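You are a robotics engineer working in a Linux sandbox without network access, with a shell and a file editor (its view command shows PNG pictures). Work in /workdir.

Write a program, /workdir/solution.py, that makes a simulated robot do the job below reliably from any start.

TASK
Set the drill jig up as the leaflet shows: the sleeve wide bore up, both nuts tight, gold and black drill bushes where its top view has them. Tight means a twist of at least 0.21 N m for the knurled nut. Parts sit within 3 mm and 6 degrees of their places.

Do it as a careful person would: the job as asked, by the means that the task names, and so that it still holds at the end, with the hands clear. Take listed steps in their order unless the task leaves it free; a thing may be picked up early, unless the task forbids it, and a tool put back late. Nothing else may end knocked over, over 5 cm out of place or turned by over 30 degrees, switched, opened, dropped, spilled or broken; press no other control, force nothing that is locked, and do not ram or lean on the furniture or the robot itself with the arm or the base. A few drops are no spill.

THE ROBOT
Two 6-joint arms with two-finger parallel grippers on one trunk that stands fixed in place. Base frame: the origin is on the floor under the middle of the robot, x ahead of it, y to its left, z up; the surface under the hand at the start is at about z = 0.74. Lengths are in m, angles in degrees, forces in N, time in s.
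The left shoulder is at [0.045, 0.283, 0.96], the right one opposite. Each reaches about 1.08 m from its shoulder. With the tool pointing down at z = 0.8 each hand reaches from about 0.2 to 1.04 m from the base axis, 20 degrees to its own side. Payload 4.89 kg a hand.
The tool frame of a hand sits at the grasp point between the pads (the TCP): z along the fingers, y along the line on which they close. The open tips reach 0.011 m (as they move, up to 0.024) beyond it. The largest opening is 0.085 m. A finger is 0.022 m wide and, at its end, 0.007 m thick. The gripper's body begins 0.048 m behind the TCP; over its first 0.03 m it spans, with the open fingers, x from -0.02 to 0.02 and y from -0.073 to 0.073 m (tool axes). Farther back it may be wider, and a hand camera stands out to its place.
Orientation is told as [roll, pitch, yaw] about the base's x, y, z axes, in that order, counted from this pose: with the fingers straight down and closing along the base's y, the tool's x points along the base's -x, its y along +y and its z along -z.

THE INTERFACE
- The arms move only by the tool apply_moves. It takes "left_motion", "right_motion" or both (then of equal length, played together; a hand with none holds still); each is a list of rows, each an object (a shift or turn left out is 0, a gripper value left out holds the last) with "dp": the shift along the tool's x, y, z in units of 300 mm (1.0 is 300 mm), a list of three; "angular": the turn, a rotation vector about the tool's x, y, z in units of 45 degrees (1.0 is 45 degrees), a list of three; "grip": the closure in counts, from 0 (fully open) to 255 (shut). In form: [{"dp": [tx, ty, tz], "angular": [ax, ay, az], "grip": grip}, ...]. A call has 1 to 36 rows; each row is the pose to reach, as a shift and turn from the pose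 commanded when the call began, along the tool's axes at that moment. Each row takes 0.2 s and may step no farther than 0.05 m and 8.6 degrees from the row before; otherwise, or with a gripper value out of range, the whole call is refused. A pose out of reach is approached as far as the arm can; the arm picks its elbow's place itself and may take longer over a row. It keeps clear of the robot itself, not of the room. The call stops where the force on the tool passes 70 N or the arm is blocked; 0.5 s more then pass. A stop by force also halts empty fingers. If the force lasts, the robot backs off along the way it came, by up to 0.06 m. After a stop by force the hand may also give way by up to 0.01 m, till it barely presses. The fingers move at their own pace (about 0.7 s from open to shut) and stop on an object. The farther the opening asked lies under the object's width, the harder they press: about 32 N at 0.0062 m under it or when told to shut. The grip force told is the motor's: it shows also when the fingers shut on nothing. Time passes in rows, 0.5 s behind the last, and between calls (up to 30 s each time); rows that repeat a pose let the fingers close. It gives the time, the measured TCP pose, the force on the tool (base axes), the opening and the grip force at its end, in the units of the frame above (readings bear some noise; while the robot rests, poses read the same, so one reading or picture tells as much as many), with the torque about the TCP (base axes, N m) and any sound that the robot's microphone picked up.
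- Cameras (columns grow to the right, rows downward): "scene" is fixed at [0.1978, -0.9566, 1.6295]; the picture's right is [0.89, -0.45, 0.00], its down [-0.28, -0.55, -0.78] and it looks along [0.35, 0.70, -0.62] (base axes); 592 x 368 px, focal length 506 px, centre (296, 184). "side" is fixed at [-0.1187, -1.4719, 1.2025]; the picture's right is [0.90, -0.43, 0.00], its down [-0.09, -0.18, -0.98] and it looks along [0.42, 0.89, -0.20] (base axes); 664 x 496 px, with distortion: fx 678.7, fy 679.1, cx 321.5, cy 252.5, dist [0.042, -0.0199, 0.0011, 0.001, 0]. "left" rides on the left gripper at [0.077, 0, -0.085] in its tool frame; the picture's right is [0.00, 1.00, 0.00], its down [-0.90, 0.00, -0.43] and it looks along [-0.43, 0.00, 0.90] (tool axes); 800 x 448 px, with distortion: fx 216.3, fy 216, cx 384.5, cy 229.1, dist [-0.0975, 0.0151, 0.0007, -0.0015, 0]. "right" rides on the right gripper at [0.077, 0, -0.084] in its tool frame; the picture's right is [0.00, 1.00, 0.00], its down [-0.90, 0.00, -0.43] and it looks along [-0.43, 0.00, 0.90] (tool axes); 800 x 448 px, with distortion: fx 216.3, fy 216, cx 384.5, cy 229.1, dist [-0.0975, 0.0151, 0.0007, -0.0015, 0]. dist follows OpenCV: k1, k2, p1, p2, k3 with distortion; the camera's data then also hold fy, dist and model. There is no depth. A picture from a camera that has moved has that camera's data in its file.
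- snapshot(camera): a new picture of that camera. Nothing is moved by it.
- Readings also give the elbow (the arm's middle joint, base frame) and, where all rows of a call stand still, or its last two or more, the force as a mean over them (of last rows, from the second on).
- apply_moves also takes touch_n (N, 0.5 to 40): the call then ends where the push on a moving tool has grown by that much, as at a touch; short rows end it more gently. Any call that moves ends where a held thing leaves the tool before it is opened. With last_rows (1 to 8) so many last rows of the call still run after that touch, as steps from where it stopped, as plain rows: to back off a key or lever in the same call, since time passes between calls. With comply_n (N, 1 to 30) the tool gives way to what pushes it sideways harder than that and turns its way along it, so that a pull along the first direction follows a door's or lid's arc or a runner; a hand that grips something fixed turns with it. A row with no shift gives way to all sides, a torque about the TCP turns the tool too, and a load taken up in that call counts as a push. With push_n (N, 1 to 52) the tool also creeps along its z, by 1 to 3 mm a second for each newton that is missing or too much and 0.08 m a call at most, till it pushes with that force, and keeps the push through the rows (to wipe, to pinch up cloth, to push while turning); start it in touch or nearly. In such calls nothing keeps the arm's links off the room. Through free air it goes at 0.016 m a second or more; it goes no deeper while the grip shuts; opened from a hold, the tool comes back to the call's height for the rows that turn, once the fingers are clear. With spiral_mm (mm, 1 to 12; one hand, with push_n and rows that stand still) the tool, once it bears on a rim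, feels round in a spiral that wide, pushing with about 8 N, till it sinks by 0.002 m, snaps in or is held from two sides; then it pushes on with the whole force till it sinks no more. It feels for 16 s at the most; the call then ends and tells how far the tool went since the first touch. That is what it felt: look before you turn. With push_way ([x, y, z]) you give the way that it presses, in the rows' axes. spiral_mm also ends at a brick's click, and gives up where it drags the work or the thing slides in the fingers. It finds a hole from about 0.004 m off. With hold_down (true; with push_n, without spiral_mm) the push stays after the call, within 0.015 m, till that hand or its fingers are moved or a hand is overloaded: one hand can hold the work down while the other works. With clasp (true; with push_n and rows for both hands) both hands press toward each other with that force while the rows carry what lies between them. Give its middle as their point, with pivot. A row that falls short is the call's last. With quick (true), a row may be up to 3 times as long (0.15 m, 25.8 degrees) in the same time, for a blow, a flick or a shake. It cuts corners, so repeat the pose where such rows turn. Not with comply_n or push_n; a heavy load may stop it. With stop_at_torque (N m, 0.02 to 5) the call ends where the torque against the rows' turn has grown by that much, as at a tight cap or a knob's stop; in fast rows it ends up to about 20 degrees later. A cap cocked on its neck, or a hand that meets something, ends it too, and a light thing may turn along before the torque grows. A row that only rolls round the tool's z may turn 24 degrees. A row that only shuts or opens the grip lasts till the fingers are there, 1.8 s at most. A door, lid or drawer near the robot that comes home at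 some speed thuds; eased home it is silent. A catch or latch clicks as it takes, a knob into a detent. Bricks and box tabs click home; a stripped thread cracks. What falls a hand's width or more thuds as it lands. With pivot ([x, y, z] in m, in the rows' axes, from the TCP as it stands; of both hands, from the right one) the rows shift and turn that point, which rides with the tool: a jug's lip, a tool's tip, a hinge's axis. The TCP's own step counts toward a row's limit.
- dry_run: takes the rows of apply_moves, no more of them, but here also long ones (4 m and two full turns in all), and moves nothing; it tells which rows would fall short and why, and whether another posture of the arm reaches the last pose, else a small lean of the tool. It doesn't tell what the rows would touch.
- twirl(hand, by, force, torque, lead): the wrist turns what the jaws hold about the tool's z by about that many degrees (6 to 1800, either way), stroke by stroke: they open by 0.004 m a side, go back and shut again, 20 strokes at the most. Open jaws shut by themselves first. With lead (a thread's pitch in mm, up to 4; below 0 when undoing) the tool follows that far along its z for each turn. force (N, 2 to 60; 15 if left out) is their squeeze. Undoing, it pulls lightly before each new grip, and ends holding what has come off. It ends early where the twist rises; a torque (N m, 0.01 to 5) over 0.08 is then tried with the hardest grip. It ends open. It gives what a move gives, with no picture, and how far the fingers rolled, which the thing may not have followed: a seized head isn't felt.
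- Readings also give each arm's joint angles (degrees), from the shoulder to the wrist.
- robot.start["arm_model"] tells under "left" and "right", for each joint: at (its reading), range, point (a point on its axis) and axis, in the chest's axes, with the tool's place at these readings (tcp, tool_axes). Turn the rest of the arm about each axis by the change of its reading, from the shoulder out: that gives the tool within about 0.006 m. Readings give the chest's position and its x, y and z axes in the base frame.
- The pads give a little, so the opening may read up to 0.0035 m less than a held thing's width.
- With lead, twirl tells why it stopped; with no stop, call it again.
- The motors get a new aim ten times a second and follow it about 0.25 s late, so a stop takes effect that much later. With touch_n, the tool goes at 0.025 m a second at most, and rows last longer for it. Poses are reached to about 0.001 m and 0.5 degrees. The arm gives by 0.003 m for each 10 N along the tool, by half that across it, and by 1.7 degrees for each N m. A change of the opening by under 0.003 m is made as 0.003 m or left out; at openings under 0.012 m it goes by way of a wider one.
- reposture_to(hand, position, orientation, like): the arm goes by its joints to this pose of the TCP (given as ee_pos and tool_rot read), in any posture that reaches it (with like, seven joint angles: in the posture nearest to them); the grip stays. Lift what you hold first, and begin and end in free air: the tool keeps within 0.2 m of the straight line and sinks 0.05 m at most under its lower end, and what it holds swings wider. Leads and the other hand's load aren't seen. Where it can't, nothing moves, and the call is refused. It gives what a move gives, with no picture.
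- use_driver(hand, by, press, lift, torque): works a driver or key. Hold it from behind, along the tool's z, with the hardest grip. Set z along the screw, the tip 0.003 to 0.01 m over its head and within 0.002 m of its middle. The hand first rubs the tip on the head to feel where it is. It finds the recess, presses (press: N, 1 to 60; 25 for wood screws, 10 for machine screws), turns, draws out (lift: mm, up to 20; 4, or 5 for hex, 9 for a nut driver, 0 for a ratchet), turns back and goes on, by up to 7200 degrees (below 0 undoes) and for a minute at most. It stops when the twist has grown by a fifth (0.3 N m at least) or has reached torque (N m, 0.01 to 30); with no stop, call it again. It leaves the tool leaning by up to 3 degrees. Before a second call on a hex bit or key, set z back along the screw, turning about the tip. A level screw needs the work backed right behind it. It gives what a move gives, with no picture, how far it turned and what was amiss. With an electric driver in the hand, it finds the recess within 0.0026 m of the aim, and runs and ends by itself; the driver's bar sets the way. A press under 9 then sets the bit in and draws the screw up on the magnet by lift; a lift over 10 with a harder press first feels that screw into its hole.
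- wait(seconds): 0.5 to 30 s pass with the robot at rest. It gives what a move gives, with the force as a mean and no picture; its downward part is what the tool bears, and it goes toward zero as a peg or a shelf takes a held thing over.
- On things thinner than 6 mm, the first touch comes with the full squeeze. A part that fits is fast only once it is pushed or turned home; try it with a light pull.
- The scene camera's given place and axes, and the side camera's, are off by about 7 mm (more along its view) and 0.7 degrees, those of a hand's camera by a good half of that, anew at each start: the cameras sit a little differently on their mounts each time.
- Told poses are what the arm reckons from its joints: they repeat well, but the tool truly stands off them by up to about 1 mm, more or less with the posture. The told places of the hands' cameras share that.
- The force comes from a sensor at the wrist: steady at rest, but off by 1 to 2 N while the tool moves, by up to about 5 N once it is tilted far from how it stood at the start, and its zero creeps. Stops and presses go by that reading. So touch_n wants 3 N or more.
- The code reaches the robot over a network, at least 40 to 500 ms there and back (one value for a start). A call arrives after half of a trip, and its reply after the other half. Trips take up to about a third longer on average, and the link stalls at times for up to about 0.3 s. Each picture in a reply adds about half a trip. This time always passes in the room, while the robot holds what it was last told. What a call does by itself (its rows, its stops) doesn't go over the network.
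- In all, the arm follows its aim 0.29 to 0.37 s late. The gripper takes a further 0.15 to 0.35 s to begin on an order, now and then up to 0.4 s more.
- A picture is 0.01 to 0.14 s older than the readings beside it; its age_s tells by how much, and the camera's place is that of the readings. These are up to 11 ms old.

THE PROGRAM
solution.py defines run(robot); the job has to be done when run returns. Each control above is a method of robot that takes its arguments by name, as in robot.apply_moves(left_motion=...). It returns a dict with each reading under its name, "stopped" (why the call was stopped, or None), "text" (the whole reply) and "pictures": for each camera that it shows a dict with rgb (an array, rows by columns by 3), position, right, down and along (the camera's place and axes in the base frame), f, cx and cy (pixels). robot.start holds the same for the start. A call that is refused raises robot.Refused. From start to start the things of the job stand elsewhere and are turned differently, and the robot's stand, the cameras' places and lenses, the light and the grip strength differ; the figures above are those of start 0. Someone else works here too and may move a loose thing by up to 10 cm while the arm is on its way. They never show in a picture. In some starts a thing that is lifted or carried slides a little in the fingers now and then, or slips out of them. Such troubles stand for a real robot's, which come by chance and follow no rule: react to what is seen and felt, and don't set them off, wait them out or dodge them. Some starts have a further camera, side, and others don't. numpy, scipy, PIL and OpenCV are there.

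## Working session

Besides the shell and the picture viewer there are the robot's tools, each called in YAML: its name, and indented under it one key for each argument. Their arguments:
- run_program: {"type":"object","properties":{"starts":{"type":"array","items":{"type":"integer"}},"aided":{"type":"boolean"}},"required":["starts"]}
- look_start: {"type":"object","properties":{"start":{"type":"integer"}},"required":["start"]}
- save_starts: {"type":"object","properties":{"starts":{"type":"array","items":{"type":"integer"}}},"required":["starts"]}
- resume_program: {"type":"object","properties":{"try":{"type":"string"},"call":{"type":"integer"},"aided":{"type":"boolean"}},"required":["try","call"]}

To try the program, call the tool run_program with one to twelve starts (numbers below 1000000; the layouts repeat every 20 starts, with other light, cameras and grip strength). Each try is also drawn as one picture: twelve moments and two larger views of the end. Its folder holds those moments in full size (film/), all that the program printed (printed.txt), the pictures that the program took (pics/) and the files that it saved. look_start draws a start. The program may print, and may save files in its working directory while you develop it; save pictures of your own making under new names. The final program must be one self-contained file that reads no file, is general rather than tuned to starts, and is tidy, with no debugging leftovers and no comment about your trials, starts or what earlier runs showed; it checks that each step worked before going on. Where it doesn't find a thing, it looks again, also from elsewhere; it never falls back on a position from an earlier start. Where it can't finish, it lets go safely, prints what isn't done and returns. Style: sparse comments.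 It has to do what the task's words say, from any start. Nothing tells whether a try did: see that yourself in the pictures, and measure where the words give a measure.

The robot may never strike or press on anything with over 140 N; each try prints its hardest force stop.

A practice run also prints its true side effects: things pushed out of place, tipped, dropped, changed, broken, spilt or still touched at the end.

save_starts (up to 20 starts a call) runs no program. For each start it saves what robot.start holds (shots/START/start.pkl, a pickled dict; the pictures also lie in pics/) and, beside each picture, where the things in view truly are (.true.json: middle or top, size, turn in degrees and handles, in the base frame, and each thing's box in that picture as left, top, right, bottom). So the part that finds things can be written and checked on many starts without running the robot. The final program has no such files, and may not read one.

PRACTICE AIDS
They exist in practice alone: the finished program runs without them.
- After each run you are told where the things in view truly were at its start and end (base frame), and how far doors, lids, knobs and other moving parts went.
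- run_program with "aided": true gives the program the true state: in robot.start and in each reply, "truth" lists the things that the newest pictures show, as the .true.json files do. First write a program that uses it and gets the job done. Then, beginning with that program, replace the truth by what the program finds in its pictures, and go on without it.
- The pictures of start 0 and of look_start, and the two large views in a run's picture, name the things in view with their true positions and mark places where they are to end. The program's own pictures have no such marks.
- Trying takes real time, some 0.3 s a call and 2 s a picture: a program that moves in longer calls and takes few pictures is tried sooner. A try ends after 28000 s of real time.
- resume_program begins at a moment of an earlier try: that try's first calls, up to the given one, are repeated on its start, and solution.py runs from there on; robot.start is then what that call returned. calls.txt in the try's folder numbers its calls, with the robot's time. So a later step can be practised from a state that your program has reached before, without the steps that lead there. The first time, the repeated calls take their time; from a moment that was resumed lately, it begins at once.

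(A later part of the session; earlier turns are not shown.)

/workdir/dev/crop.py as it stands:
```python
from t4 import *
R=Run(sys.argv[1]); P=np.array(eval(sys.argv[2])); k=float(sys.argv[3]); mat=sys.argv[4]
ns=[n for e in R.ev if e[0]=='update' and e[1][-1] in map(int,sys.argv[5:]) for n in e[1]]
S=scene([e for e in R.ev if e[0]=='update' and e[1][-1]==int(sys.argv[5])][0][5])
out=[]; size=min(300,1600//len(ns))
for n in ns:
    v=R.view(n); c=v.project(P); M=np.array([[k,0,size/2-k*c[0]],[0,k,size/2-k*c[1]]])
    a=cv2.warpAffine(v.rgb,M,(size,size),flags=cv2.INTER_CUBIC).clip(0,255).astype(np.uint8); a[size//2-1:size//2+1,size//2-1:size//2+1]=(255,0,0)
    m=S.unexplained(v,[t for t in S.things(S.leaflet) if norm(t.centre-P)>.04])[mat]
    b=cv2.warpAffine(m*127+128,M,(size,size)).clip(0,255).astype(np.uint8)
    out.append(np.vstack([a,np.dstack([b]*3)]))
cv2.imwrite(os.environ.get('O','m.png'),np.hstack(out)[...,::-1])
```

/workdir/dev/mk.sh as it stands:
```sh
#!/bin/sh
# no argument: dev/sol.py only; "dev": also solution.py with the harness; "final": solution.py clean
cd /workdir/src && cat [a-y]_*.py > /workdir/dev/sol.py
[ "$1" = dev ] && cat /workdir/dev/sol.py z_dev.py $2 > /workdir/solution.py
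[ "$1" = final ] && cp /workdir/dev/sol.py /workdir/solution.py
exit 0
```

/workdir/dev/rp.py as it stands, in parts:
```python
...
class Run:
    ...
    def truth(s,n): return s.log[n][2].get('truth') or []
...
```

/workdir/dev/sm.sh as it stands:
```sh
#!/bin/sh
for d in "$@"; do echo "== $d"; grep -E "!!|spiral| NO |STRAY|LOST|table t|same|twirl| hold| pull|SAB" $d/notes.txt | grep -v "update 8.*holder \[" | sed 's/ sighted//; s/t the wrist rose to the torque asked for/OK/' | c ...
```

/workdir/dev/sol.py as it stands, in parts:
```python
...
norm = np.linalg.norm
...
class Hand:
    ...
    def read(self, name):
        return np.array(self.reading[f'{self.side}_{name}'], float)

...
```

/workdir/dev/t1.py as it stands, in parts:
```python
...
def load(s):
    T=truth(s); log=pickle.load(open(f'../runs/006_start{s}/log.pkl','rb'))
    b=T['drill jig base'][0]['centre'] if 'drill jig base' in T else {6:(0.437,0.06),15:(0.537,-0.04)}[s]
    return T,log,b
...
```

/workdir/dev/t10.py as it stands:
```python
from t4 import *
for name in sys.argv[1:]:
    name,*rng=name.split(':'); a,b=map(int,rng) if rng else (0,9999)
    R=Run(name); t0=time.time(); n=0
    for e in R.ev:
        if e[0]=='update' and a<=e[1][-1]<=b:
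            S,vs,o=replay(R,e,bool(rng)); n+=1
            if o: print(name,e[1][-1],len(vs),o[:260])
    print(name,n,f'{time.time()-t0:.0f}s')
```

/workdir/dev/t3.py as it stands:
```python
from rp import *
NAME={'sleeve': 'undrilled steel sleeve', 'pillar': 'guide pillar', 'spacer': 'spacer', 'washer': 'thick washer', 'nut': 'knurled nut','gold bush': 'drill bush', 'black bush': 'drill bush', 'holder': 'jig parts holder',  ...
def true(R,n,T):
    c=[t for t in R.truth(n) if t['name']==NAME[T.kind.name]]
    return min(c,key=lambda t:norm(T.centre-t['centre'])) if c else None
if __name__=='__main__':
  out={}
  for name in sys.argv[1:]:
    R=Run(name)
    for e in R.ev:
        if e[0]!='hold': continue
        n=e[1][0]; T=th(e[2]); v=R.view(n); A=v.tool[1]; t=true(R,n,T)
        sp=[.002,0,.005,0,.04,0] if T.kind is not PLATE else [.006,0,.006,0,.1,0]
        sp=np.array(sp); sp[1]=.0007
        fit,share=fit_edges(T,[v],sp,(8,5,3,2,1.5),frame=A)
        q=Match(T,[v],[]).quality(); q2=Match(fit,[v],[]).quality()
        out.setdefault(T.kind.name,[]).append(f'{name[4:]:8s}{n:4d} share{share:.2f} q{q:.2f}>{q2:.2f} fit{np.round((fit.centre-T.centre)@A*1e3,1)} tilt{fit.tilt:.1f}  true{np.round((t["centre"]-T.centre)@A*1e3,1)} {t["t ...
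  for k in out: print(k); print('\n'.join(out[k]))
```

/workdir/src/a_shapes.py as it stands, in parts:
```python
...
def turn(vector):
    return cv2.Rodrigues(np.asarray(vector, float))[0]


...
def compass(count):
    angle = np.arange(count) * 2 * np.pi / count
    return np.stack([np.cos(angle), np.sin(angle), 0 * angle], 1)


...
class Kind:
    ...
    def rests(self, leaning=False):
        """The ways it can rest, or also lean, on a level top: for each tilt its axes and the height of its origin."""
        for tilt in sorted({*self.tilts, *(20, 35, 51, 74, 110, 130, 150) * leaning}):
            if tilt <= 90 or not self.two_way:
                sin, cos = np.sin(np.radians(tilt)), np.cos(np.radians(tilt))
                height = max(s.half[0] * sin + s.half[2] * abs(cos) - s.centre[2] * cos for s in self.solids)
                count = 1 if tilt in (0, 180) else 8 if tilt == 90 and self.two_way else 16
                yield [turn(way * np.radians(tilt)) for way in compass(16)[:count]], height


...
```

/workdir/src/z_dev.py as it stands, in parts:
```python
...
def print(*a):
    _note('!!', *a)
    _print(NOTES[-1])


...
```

```bash
while pgrep -f t10.py >/dev/null; do sleep 5; [ $((++i)) -gt 100 ] && break; done; cut -c1-200 /tmp/r1.txt; cd /workdir; W=150 dev/sm.sh runs/015_start101 | sed -n 1,50p
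```

```text
015_start101 139 3  | pillar LOST
015_start101 158 8  | pillar LOST
015_start101 166 3  | pillar LOST
015_start101 203 8  | pillar 25.0mm t0/94 q0.79
015_start101 209 2  | pillar LOST
015_start101 228 8  | pillar LOST
015_start101 246 8  | pillar LOST
015_start101 264 8  | pillar 26.3mm t0/94 q0.78
015_start101 270 2  | pillar 12.8mm t35/94 q0.83
015_start101 280 3  | pillar LOST
015_start101 299 8  | pillar 26.7mm t0/94 q0.79
015_start101 305 2  | pillar LOST
015_start101 324 8  | pillar LOST
015_start101 342 8  | pillar 2.6mm t90/94 q0.72
015_start101 738 3  | nut ?
015_start101 46 222s
015_start103 32 59s
015_start107 180 3  | spacer LOST
015_start107 195 6  | spacer LOST | black bush 2.5mm t0/0 q0.74
015_start107 211 7  | black bush 2.5mm t0/0 q0.74
015_start107 219 3  | spacer 3.1mm t89/90 q0.87
015_start107 372 2  | black bush 2.5mm t0/0 q0.74
015_start107 554 3  | black bush LOST
015_start107 569 6  | black bush LOST STRAY nut [1.009 0.363 0.753]
015_start107 575 2  STRAY nut [1.009 0.363 0.753]
015_start107 595 3  STRAY nut [1.009 0.363 0.753]
015_start107 613 2  STRAY nut [1.009 0.363 0.753]
015_start107 636 3  STRAY nut [1.009 0.363 0.753]
015_start107 646 3  STRAY nut [1.009 0.363 0.753]
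015_start107 662 2  STRAY nut [1.009 0.363 0.753]
015_start107 670 2  STRAY nut [1.009 0.363 0.753]
015_start107 689 3  STRAY nut [1.009 0.363 0.753]
015_start107 710 3  STRAY nut [1.009 0.363 0.753]
015_start107 729 3  STRAY nut [1.009 0.363 0.753]
015_start107 746 2  STRAY nut [1.009 0.363 0.753]
015_start107 765 2  STRAY nut [1.009 0.363 0.753]
015_start107 797 4  | black bush 531.3mm t90/0 q0.47
015_start107 806 2  | black bush 531.8mm t90/0 q0.41
015_start107 825 7  | black bush LOST
015_start107 841 7  | black bush LOST
015_start107 855 6  | black bush 541.0mm t74/0 q0.43
015_start107 875 2  | black bush 558.1mm t90/0 q0.43
015_start107 898 3  | black bush 555.6mm t90/0 q0.46
015_start107 917 7  | black bush LOST
015_start107 931 6  | black bush 554.0mm t74/0 q0.43 STRAY nut [1.008 0.363 0.753]
015_start107 943 4  | black bush 531.8mm t90/0 q0.47
015_start107 962 7  | black bush LOST
015_start107 976 6  | black bush 540.6mm t74/0 q0.46 STRAY nut [1.009 0.363 0.753]
015_start107 980 2  | black bush 533.2mm t90/0 q0.33
015_start107 997 6  | black bush 540.6mm t74/0 q0.38
015_start107 1003 2  | black bush 557.8mm t74/0 q0.48
015_start107 53 198s
== runs/015_start101
#73 166s  sleeve same err[0.6, -0.9, 0.2] tilt0/0
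#87 190s SAB pillar [663.3, -155.7, 822.6]
#89 193s !! Trying again: the pillar slipped from the fingers.
#98 209s PLAN pillar q0.76 err[0.2, -1.2, -0.0] tilt90/90 right [4.0, 0.0, 12.1] [0.0, 0.0, -91.0] [0.0, -0.0, -30.0] table t90
#100 220s  pillar same err[0.2, -1.2, -0.0] tilt90/90
#127 270s SAB pillar [648.2, -143.4, 829.5]
#129 274s !! Trying again: the pillar slipped from the fingers.
#158 332s update 8 15.8s pillar LOST
#169 371s  pillar same err[1.0, -0.1, -0.0] tilt90/90
#209 467s update 2 1.6s pillar LOST
#228 507s update 8 11.0s pillar LOST
#246 554s update 8 11.1s pillar LOST
#270 633s !! FORCED DRAG pillar err[11.6, 4.4, 3.3] tilt35/94
#280 660s update 3 0.6s pillar LOST
#305 728s update 2 0.4s pillar LOST
#324 766s update 8 12.9s pillar LOST
#353 847s  pillar same err[0.9, -0.9, 2.0] tilt90/94
#364 887s  insert touch[-0.5, 0.7, 3.2] spiral[-0.1, 2.1, -2.9]
#367 891s  pillar same 
#390 938s SAB spacer [590.4, 20.7, 833.9]
#392 941s !! Trying again: the spacer slipped from the fingers.
#431 1016s SAB spacer [596.6, 226.4, 810.4]
#433 1019s !! Trying again: the spacer slipped from the fingers.
#442 1035s PLAN spacer q0.87 err[-0.8, 0.5, -0.0] tilt90/90 left [0.0, 0.0, 24.2] [-0.0, -40.0, -25.5] [0.0, 50.0, -30.0] table t0
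#444 1042s  spacer same err[-0.8, 0.5, -0.0] tilt90/90
#488 1130s SAB plate [669.5, 79.1, 878.2]
#490 1134s !! Trying again: the plate slipped from the fingers.
#509 1171s  hold err[-0.2, -0.8, 0.5] tilt0/1 [0.0, 0.0, 0.0]
#530 1215s SAB washer [662.5, -169.6, 838.4]
#532 1218s !! Trying again: the washer slipped from the fingers.
#547 1242s !! Trying again: a finger met something beside the washer.
#582 1310s SAB washer [664.4, -133.2, 844.9]
#584 1314s !! Trying again: the washer slipped from the fingers.
#661 1591s !! The nut took a twist of 0.32 N m.
#661 1591s  pull 27.7 1 0 16 19 20 19 17 9 13 20 22 24 27 31 27 25 25 21 17 8 19 27 29 33 31 27 21 21 19 10 1
#662 1593s  twirl (1030.0, 0.852, '') (900.0, 0.8503, '') (227.0, 0.8498, 'OK')
#718 1839s !! The nut took a twist of 0.34 N m.
#718 1839s  pull 26.9 2 0 17 22 26 23 26 31 31 29 23 19 17 15 17 25 29 35 28 25 24 21 17 10 13 20 25 35 27 24 0
#719 1841s  twirl (1010.0, 0.8516, '') (900.0, 0.8482, '') (227.0, 0.8477, 'OK')
#723 1852s !! FAKE JAM
#729 2055s  twirl (-721.0, 0.8533, '') (-720.0, 0.8564, '') (-720.0, 0.8604, '')
#729 2055s !! Trying again: the nut jammed 3 mm too high.
#761 2270s !! The nut took a twist of 0.33 N m.
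#761 2270s  pull 27.8 1 1 17 20 23 23 28 25 30 34 1
#762 2272s  twirl (1030.0, 0.8519, '') (900.0, 0.8487, '') (202.0, 0.8479, 'OK')
#777 2301s !! The nut took a twist of 0.35 N m.
#777 2301s  pull 27.3 1 3 24 33 36 0
#778 2303s  twirl
#793 2329s SAB black bush [697.3, -119.7, 845.6]
```

```bash
cd /workdir/dev; python3 - <<'E'
from t3 import *
R=Run('015_start101')
for n in (139,166,342): print([(t['name'],np.round(t['centre'],4).tolist(),t['tilt']) for t in R.truth(n) if t['name'] in ('guide pillar','jig parts holder')])
E
python3 crop.py 015_start101 "[0.655,-0.14,0.765]" 2.2 steel 139 166
```

```text
[('guide pillar', [0.491, -0.22, 0.746], 90), ('guide pillar', [0.66, -0.171, 0.768], 94), ('jig parts holder', [0.677, -0.264, 0.754], 0)]
[('guide pillar', [0.491, -0.22, 0.746], 90), ('guide pillar', [0.66, -0.171, 0.768], 94), ('jig parts holder', [0.677, -0.264, 0.754], 0)]
[('guide pillar', [0.637, -0.123, 0.782], 180), ('guide pillar', [0.66, -0.171, 0.768], 94), ('jig parts holder', [0.677, -0.264, 0.754], 0)]
```

View /workdir/dev/m.png

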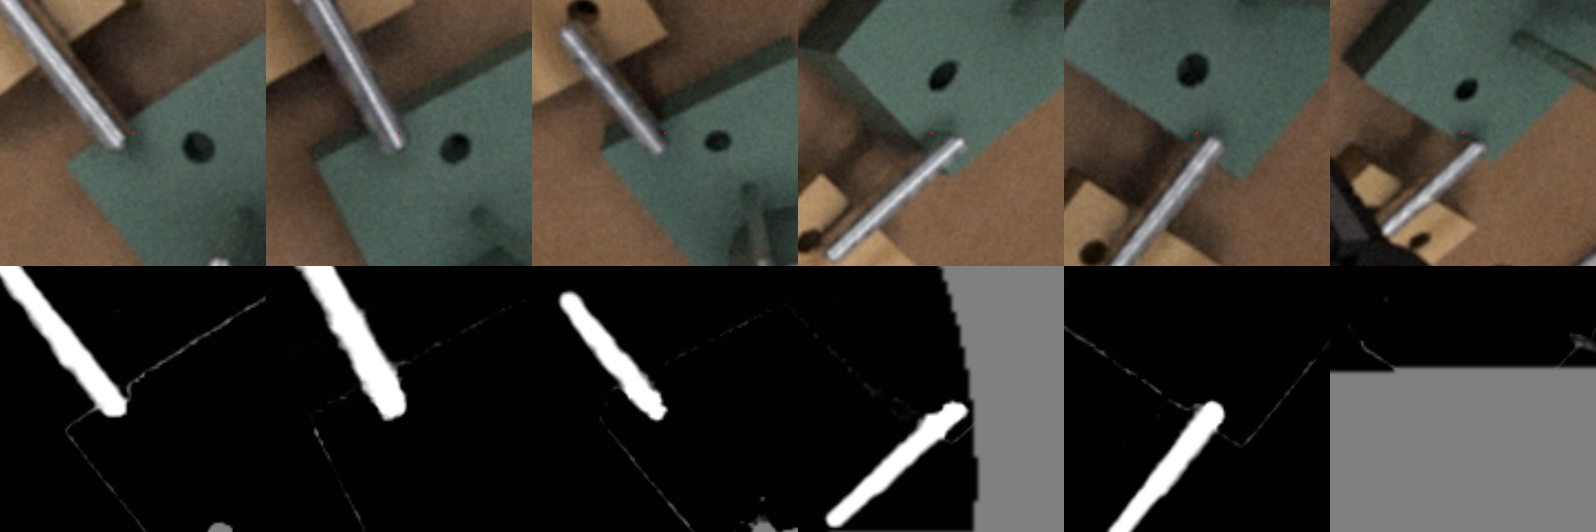

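```bash
cd /workdir; python3 - <<'E'
def sub(f, a, b):
    s=open(f).read(); assert s.count(a)==1,(f,a,s.count(a)); open(f,'w').write(s.replace(a,b))
sub('src/a_shapes.py','''                yield [turn(way * np.radians(tilt)) for way in compass(16)[:count]], height
''','''                turns = [turn(way * np.radians(tilt)) for way in compass(16)[:count]]
                yield turns, height
                if leaning and tilt == 90 and self.half > 0.03:
                    yield turns, height + 0.022  # as a bridge from the holder to the base
''')
E
dev/mk.sh; cd dev; (python3 t10.py 015_start101:90:170 015_start103:90:140 > /tmp/r1.txt 2>&1 &) ; python3 t10.py 015_start101:205:230 015_start105:80:160 014_start106:90:140| cut -c1-200; sleep 20; cut -c1-200 /tmp/r1.txt
```

```text
015_start101 209 2  | pillar 1.1mm t90/94 q0.82
015_start101 228 8  | pillar 1.3mm t90/94 q0.68 | spacer 0.9mm t0/0 q0.86 | spacer 0.8mm t0/0 q0.89 | plate 0.3mm t0/0 q0.00 | washer 0.6mm t0/0 q0.91 | washer 0.3mm t0/0 q0.81 | nut 1.3mm t0/0 q0.92 
015_start101 2 14s
015_start105 97 3  | pillar 1.5mm t0/0 q0.85 | pillar 2.0mm t0/0 q0.77 | nut 0.9mm t0/0 q0.96 | gold bush 1.2mm t0/0 q0.87 | black bush 0.7mm t0/0 q0.87
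015_start105 106 2  | pillar 0.3mm t0/0 q0.89 | washer 1.6mm t0/0 q0.97 | washer 1.9mm t0/0 q0.93 | gold bush 1.2mm t0/0 q0.87
015_start105 126 3  | pillar 1.6mm t90/90 q0.74 | gold bush 1.4mm t0/0 q0.93
015_start105 133 3  | pillar 2.0mm t90/90 q0.79
015_start105 143 3  | pillar 2.6mm t90/90 q0.78
015_start105 5 10s
014_start106 101 2  | pillar 1.9mm t0/0 q0.86 | pillar 1.7mm t0/0 q0.84 | washer 1.1mm t0/0 q0.94 | washer 0.5mm t0/0 q0.95 | gold bush 0.6mm t0/0 q0.97
014_start106 122 3  | pillar 1.5mm t0/0 q0.69 | pillar 0.3mm t90/90 q0.87 | gold bush 0.6mm t0/0 q0.96
014_start106 2 6s
015_start101 98 3  | pillar 0.4mm t0/0 q0.79 | pillar 1.2mm t90/90 q0.76
015_start101 117 2  | pillar 1.1mm t0/0 q0.88 | washer 0.8mm t0/0 q0.98 | washer 0.6mm t0/0 q0.96
015_start101 139 3  | pillar 1.3mm t90/94 q0.80
015_start101 158 8  | pillar LOST | pillar 1.0mm t90/90 q0.83 | spacer 0.7mm t0/0 q0.87 | spacer 0.5mm t0/0 q0.86 | plate 0.5mm t0/0 q0.00 | washer 0.9mm t0/0 q0.88 | washer 0.3mm t0/0 q0.88 | nut 0.6
015_start101 166 3  | pillar LOST | pillar 1.0mm t90/90 q0.84
015_start101 5 28s
015_start103 104 3  | pillar 1.2mm t0/0 q0.90 | spacer 0.6mm t0/0 q0.87 | black bush 1.3mm t0/0 q0.87 | gold bush 1.0mm t0/0 q0.83 | gold bush 2.2mm t0/0 q0.97 | black bush 0.7mm t0/0 q0.79
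015_start103 123 2  | pillar 1.7mm t0/0 q0.93 | washer 1.3mm t0/0 q1.00 | washer 1.1mm t0/0 q0.99 | gold bush 1.0mm t0/0 q0.83
015_start103 2 8s
```

```bash
cd /workdir; dev/mk.sh final; python3 -c "import solution"; awk 'length>120{print FILENAME": "FNR}' solution.py; grep -n -E "pickle|open\(|truth" solution.py; cp solution.py dev/final_v1.py
```

```text
(no output)
```

run_program:
  starts: [200,208,209,210,211]

```text
start 200: the program ran to its end; ended at 1149 s after 465 calls; force stops 0; side effects: none; picture: runs/016_start200/film.png
truly, at the start (base frame, m): undrilled steel sleeve middle [0.671, 0.143, 0.757], turned 25.0 degrees; jig plate middle [0.765, 0.269, 0.747], turned -173.0 degrees; guide pillar middle [0.659, -0.23, 0.779], turned -96.0 degrees; spacer middle [0.516, 0.262, 0.757], turned 165.0 degrees; thick washer middle [0.651, -0.311, 0.77], turned -96.0 degrees; guide pillar middle [0.655, -0.269, 0.779], turned -96.0 degrees; spacer middle [0.579, 0.179, 0.757], turned -149.0 degrees; thick washer middle [0.647, -0.351, 0.77], turned -96.0 degrees; drill bush middle [0.759, -0.097, 0.753], turned -36.0 degrees; drill bush middle [0.766, -0.338, 0.753], turned 105.0 degrees; drill bush middle [0.451, -0.323, 0.753], turned -36.0 degrees; drill bush middle [0.552, -0.166, 0.753], turned 8.0 degrees; knurled nut middle [0.73, -0.184, 0.75], turned 51.0 degrees; knurled nut middle [0.771, 0.004, 0.75], turned -140.0 degrees; jig parts holder middle [0.63, -0.287, 0.754], turned -96.0 degrees; drill jig base middle [0.637, -0.04, 0.784], turned -90.0 degrees
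truly, at the end (base frame, m): undrilled steel sleeve middle [0.637, -0.04, 0.781], turned 25.0 degrees; jig plate middle [0.637, -0.039, 0.806], turned -90.0 degrees; guide pillar middle [0.637, -0.123, 0.782], turned -97.0 degrees; spacer middle [0.637, 0.013, 0.781], turned -166.0 degrees; thick washer middle [0.637, -0.093, 0.815], turned -24.0 degrees; guide pillar middle [0.637, 0.043, 0.782], turned -96.0 degrees; spacer middle [0.637, -0.092, 0.781], turned -119.0 degrees; thick washer middle [0.637, 0.012, 0.815], turned -24.0 degrees; drill bush middle [0.618, -0.021, 0.812], turned -36.0 degrees; drill bush middle [0.656, -0.059, 0.812], turned 105.0 degrees; drill bush middle [0.656, -0.02, 0.812], turned -50.0 degrees; drill bush middle [0.618, -0.058, 0.812], turned -38.0 degrees; knurled nut middle [0.637, -0.092, 0.826], turned -106.0 degrees; knurled nut middle [0.637, 0.012, 0.826], turned -159.0 degrees
The nut took a twist of 0.32 N m.
The nut took a twist of 0.32 N m.
The nut took a twist of 0.32 N m.

start 208: the program ran to its end; ended at 1315 s after 544 calls; force stops 0; side effects: none; picture: runs/016_start208/film.png
truly, at the start (base frame, m): undrilled steel sleeve middle [0.521, 0.071, 0.757], turned -108.0 degrees; jig plate middle [0.602, 0.366, 0.747], turned -99.0 degrees; guide pillar middle [0.692, -0.25, 0.779], turned -90.0 degrees; spacer middle [0.745, 0.041, 0.757], turned -51.0 degrees; thick washer middle [0.693, -0.332, 0.77], turned -90.0 degrees; guide pillar middle [0.692, -0.29, 0.779], turned -90.0 degrees; spacer middle [0.48, 0.374, 0.757], turned 1.0 degrees; thick washer middle [0.693, -0.372, 0.77], turned -90.0 degrees; drill bush middle [0.874, -0.36, 0.753], turned -16.0 degrees; drill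 bush middle [0.767, -0.039, 0.753], turned -69.0 degrees; drill bush middle [0.545, -0.178, 0.753], turned 64.0 degrees; drill bush middle [0.762, -0.132, 0.753], turned -94.0 degrees; knurled nut middle [0.456, -0.067, 0.75], turned -55.0 degrees; knurled nut middle [0.536, -0.336, 0.75], turned -154.0 degrees; drill jig base middle [0.637, -0.04, 0.784], turned -90.0 degrees; jig parts holder middle [0.67, -0.31, 0.754], turned -90.0 degrees
truly, at the end (base frame, m): undrilled steel sleeve middle [0.636, -0.04, 0.781], turned -107.0 degrees; jig plate middle [0.637, -0.04, 0.806], turned -90.0 degrees; guide pillar middle [0.637, -0.123, 0.782], turned -90.0 degrees; spacer middle [0.637, -0.092, 0.781], turned -80.0 degrees; thick washer middle [0.636, -0.093, 0.815], turned -16.0 degrees; guide pillar middle [0.636, 0.043, 0.782], turned -90.0 degrees; spacer middle [0.636, 0.013, 0.781], turned -30.0 degrees; thick washer middle [0.636, 0.012, 0.815], turned -165.0 degrees; drill bush middle [0.656, -0.059, 0.812], turned -15.0 degrees; drill bush middle [0.617, -0.021, 0.812], turned -67.0 degrees; drill bush middle [0.618, -0.059, 0.812], turned 64.0 degrees; drill bush middle [0.656, -0.021, 0.812], turned -108.0 degrees; knurled nut middle [0.636, -0.092, 0.826], turned -82.0 degrees; knurled nut middle [0.636, 0.012, 0.826], turned -171.0 degrees
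Trying again: the sleeve is no longer where it was.
The nut took a twist of 0.34 N m.
Trying again: the nut slipped from the fingers.
Trying again: the nut did not go in.
Also: the nut slipped from the fingers.
The nut took a twist of 0.37 N m.
The nut took a twist of 0.35 N m.
Trying again: the gold bush slipped from the fingers.
Trying again: the gold bush slipped from the fingers.

start 209: the program ran to its end; ended at 1294 s after 468 calls; force stops 0; side effects: none; picture: runs/016_start209/film.png
truly, at the start (base frame, m): undrilled steel sleeve middle [0.524, 0.398, 0.757], turned -77.0 degrees; jig plate middle [0.745, 0.367, 0.747], turned -153.0 degrees; guide pillar middle [0.772, -0.143, 0.779], turned -87.0 degrees; spacer middle [0.616, 0.531, 0.757], turned -152.0 degrees; thick washer middle [0.777, -0.225, 0.77], turned -87.0 degrees; guide pillar middle [0.774, -0.183, 0.779], turned -87.0 degrees; spacer middle [0.547, 0.238, 0.757], turned 144.0 degrees; thick washer middle [0.779, -0.265, 0.77], turned -87.0 degrees; drill bush middle [0.632, -0.18, 0.753], turned -147.0 degrees; drill bush middle [0.554, 0.041, 0.753], turned -168.0 degrees; drill bush middle [0.805, 0.034, 0.753], turned -143.0 degrees; drill bush middle [0.589, -0.305, 0.753], turned 88.0 degrees; knurled nut middle [0.546, 0.123, 0.75], turned 77.0 degrees; knurled nut middle [0.547, -0.137, 0.75], turned -84.0 degrees; drill jig base middle [0.687, 0.11, 0.784], turned -90.0 degrees
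truly, at the end (base frame, m): undrilled steel sleeve middle [0.687, 0.11, 0.781], turned -77.0 degrees; jig plate middle [0.687, 0.111, 0.806], turned -90.0 degrees; guide pillar middle [0.687, 0.027, 0.782], turned -90.0 degrees; spacer middle [0.687, 0.161, 0.781], turned 178.0 degrees; thick washer middle [0.687, 0.059, 0.815], turned -162.0 degrees; guide pillar middle [0.687, 0.193, 0.782], turned -87.0 degrees; spacer middle [0.687, 0.058, 0.781], turned 114.0 degrees; thick washer middle [0.687, 0.163, 0.815], turned -11.0 degrees; drill bush middle [0.706, 0.091, 0.812], turned -147.0 degrees; drill bush middle [0.668, 0.129, 0.812], turned -168.0 degrees; drill bush middle [0.668, 0.092, 0.812], turned -142.0 degrees; drill bush middle [0.706, 0.129, 0.812], turned 72.0 degrees; knurled nut middle [0.687, 0.058, 0.826], turned 48.0 degrees; knurled nut middle [0.687, 0.162, 0.826], turned -105.0 degrees
The nut took a twist of 0.33 N m.
The nut took a twist of 0.33 N m.
The nut took a twist of 0.34 N m.
Trying again: the black bush is no longer where it was.

start 210: the program ran to its end; ended at 1299 s after 416 calls; force stops 0; side effects: none; picture: runs/016_start210/film.png
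truly, at the start (base frame, m): undrilled steel sleeve middle [0.464, 0.159, 0.757], turned 115.0 degrees; jig plate middle [0.59, 0.371, 0.747], turned 101.0 degrees; guide pillar middle [0.692, -0.192, 0.779], turned -81.0 degrees; spacer middle [0.715, 0.181, 0.757], turned 143.0 degrees; thick washer middle [0.706, -0.273, 0.77], turned -81.0 degrees; guide pillar middle [0.699, -0.231, 0.779], turned -81.0 degrees; spacer middle [0.682, 0.083, 0.757], turned -137.0 degrees; thick washer middle [0.712, -0.312, 0.77], turned -81.0 degrees; drill bush middle [0.483, -0.283, 0.753], turned 8.0 degrees; drill bush middle [0.581, -0.318, 0.753], turned -13.0 degrees; drill bush middle [0.393, -0.09, 0.753], turned 117.0 degrees; drill bush middle [0.404, -0.4, 0.753], turned 56.0 degrees; knurled nut middle [0.592, -0.397, 0.75], turned 157.0 degrees; knurled nut middle [0.447, -0.061, 0.75], turned -39.0 degrees; drill jig base middle [0.587, -0.04, 0.784], turned -90.0 degrees; jig parts holder middle [0.68, -0.255, 0.754], turned -81.0 degrees
truly, at the end (base frame, m): undrilled steel sleeve middle [0.587, -0.04, 0.781], turned 115.0 degrees; jig plate middle [0.588, -0.039, 0.806], turned 90.0 degrees; guide pillar middle [0.587, -0.123, 0.782], turned -80.0 degrees; spacer middle [0.587, 0.012, 0.781], turned 173.0 degrees; thick washer middle [0.587, -0.092, 0.815], turned -23.0 degrees; guide pillar middle [0.587, 0.043, 0.782], turned -81.0 degrees; spacer middle [0.588, -0.092, 0.781], turned -106.0 degrees; thick washer middle [0.587, 0.013, 0.815], turned -22.0 degrees; drill bush middle [0.569, -0.02, 0.812], turned 8.0 degrees; drill bush middle [0.606, -0.058, 0.812], turned -13.0 degrees; drill bush middle [0.569, -0.058, 0.812], turned 117.0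 degrees; drill bush middle [0.607, -0.021, 0.812], turned 41.0 degrees; knurled nut middle [0.587, 0.012, 0.826], turned 147.0 degrees; knurled nut middle [0.587, -0.092, 0.826], turned -68.0 degrees
The nut took a twist of 0.35 N m.
Trying again: the nut is no longer where it was.
The nut took a twist of 0.33 N m.
The nut took a twist of 0.34 N m.

start 211: the program ran to its end; ended at 1047 s after 369 calls; force stops 0; side effects: none; picture: runs/016_start211/film.png
truly, at the start (base frame, m): undrilled steel sleeve middle [0.483, 0.066, 0.757], turned -91.0 degrees; jig plate middle [0.544, 0.35, 0.747], turned -59.0 degrees; guide pillar middle [0.692, -0.247, 0.779], turned -88.0 degrees; spacer middle [0.533, -0.033, 0.757], turned 169.0 degrees; thick washer middle [0.696, -0.329, 0.77], turned -88.0 degrees; guide pillar middle [0.694, -0.287, 0.779], turned -88.0 degrees; spacer middle [0.698, 0.162, 0.757], turned -118.0 degrees; thick washer middle [0.697, -0.369, 0.77], turned -88.0 degrees; drill bush middle [0.482, -0.431, 0.753], turned 30.0 degrees; drill bush middle [0.758, -0.153, 0.753], turned -5.0 degrees; drill bush middle [0.796, -0.233, 0.753], turned -26.0 degrees; drill bush middle [0.76, -0.064, 0.753], turned -177.0 degrees; knurled nut middle [0.458, -0.172, 0.75], turned 121.0 degrees; knurled nut middle [0.76, -0.334, 0.75], turned -17.0 degrees; jig parts holder middle [0.672, -0.308, 0.754], turned -88.0 degrees; drill jig base middle [0.637, -0.04, 0.784], turned -90.0 degrees
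truly, at the end (base frame, m): undrilled steel sleeve middle [0.637, -0.039, 0.781], turned -91.0 degrees; jig plate middle [0.637, -0.041, 0.806], turned -90.0 degrees; guide pillar middle [0.637, -0.123, 0.782], turned -88.0 degrees; spacer middle [0.637, -0.093, 0.781], turned 123.0 degrees; thick washer middle [0.637, -0.093, 0.815], turned -13.0 degrees; guide pillar middle [0.637, 0.043, 0.782], turned -88.0 degrees; spacer middle [0.637, 0.012, 0.781], turned -88.0 degrees; thick washer middle [0.638, 0.012, 0.815], turned -163.0 degrees; drill bush middle [0.657, -0.059, 0.812], turned 30.0 degrees; drill bush middle [0.619, -0.022, 0.812], turned -5.0 degrees; drill bush middle [0.656, -0.021, 0.812], turned -41.0 degrees; drill bush middle [0.618, -0.06, 0.812], turned -178.0 degrees; knurled nut middle [0.637, -0.092, 0.826], turned 96.0 degrees; knurled nut middle [0.637, 0.012, 0.826], turned -34.0 degrees
The nut took a twist of 0.34 N m.
The nut took a twist of 0.34 N m.
The nut took a twist of 0.35 N m.
```

View /workdir/runs/016_start208/film.png

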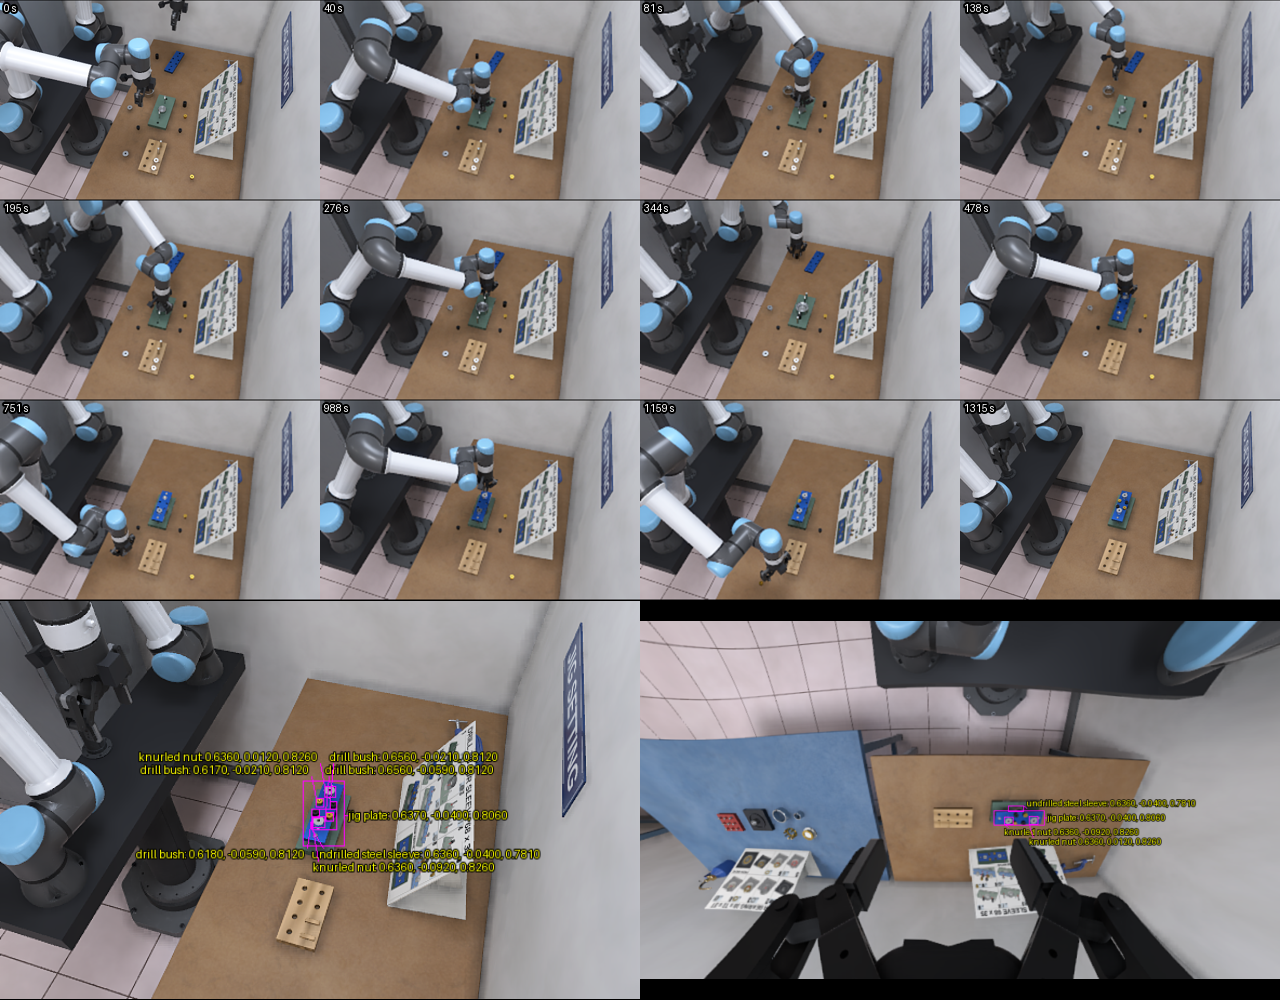

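```bash
cd /workdir/runs/016_start208; ls . pics | head -30; ls pics | wc -l; head -70 calls.txt | cut -c1-120 | tail -25; cat pics/$(ls pics | grep json | sed -n 8p)
```

```text
.:
calls.txt
film
film.png
pics
printed.txt
solution.py

pics:
000_left.json
000_left.png
000_right.json
000_right.png
000_scene.json
000_scene.png
000_side.json
000_side.png
004_left.json
004_left.png
008_right.json
008_right.png
010_right.json
010_right.png
013_right.json
013_right.png
015_right.json
015_right.png
018_right.json
018_right.png
030_right.json
216
46 91.2 s snapshot
47 94.5 s apply_moves
48 94.6 s snapshot
49 97.9 s apply_moves
50 98.0 s snapshot
51 101.2 s apply_moves
52 101.3 s snapshot
53 102.9 s apply_moves
54 107.6 s apply_moves
55 113.2 s apply_moves
56 113.3 s snapshot
57 127.7 s apply_moves
58 133.2 s apply_moves
59 137.7 s apply_moves
60 137.8 s snapshot
61 140.3 s apply_moves
62 140.4 s snapshot
63 145.7 s apply_moves
64 145.8 s snapshot
65 147.7 s wait
66 149.2 s wait
67 152.0 s apply_moves
68 155.5 s apply_moves
69 155.7 s snapshot
70 158.1 s apply_moves
{"position": [0.6373, -0.0114, 0.9446], "right": [1.0, 0.0027, 0.0002], "down": [0.0024, -0.9036, 0.4283], "along": [0.0013, -0.4283, -0.9036], "f": 216.3, "cx": 384.5, "cy": 229.1, "fy": 216.0, "dist": [-0.0975, 0.0151, 0.0007, -0.0015, 0], "model": "radial", "age_s": 0.105}
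```

```bash
cd /workdir/dev; cat > chk.py <<'E'
import sys,glob,json,cv2,numpy as np,os
def proj(j,P):
    A=np.stack([j['right'],j['down'],j['along']],1); q=(P-j['position'])@A; x,y=q[...,0]/q[...,2],q[...,1]/q[...,2]
    k1,k2,p1,p2,k3=j['dist']; r=x*x+y*y; k=1+k1*r+k2*r*r
    return np.stack([x*k*j['f']+j['cx'],y*k*j['fy']+j['cy']],-1).astype(np.float32)
def top(f,j,c,z,w,h,s=0.0008):
    u,v=np.meshgrid(np.arange(w)-w/2,np.arange(h)-h/2)
    P=np.stack([c[0]-v*s,c[1]-u*s,0*u+z],-1)
    return cv2.remap(cv2.imread(f),proj(j,P),None,cv2.INTER_CUBIC)
rows=[]
for a in sys.argv[1:]:
    run,x,y=a.split(','); c=np.array([float(x),float(y)])
    fs=sorted([f for f in glob.glob(f'/workdir/runs/{run}/pics/*.png') if not os.path.basename(f).startswith('000')],key=lambda f:int(os.path.basename(f).split('_')[0]))
    js=[json.load(open(f[:-3]+'json')) for f in fs]
    lf=[i for i,j in enumerate(js) if j['along'][0]>0.6 and j['position'][2]>0.9][0]
    im=cv2.imread(fs[lf])[::-1,::-1]; leaf=cv2.resize(im[60:360,130:700],(380,200),interpolation=cv2.INTER_AREA)
    near=[i for i,j in enumerate(js) if i>lf and np.linalg.norm(j['position'][:2]-c)<0.13 and j['position'][2]<0.95]
    def blue(i):
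        t=top(fs[i],js[i],c,0.81,60,40).astype(float); return np.mean(t[...,0]>t[...,2]+50)
    def dark(i): return np.mean(top(fs[i],js[i],c,0.795,90,90).max(-1)<45)
    def ring(i):
        t=top(fs[i],js[i],c,0.799,90,90).astype(float); u,v=np.meshgrid(*[np.arange(90)-45]*2); m=abs(np.hypot(u,v)-36)<3
        return np.mean((t[...,1]<t[...,2]+12)[m]&(t.max(-1)>50)[m])
    op=sorted([i for i in near if blue(i)<0.05 and ring(i)>0.6],key=lambda i:np.linalg.norm(js[i]['position'][:2]-c)+dark(i))[:2]
    sl=[top(fs[i],js[i],c,0.795,200,200,0.0005) for i in op]; sl+=[np.zeros((200,200,3),np.uint8)]*(2-len(sl))
    row=np.hstack([leaf,*sl,top(fs[-1],js[-1],c,0.825,330,200,0.0007)]).copy(); cv2.putText(row,run,(385,14),0,0.5,(0,255,255),1); rows.append(row)
cv2.imwrite('m.png',np.vstack(rows))
E
python3 chk.py 016_start200,0.637,-0.04 016_start208,0.637,-0.04 016_start209,0.687,0.11 016_start210,0.587,-0.04 016_start211,0.637,-0.04
```

```text
(no output)
```

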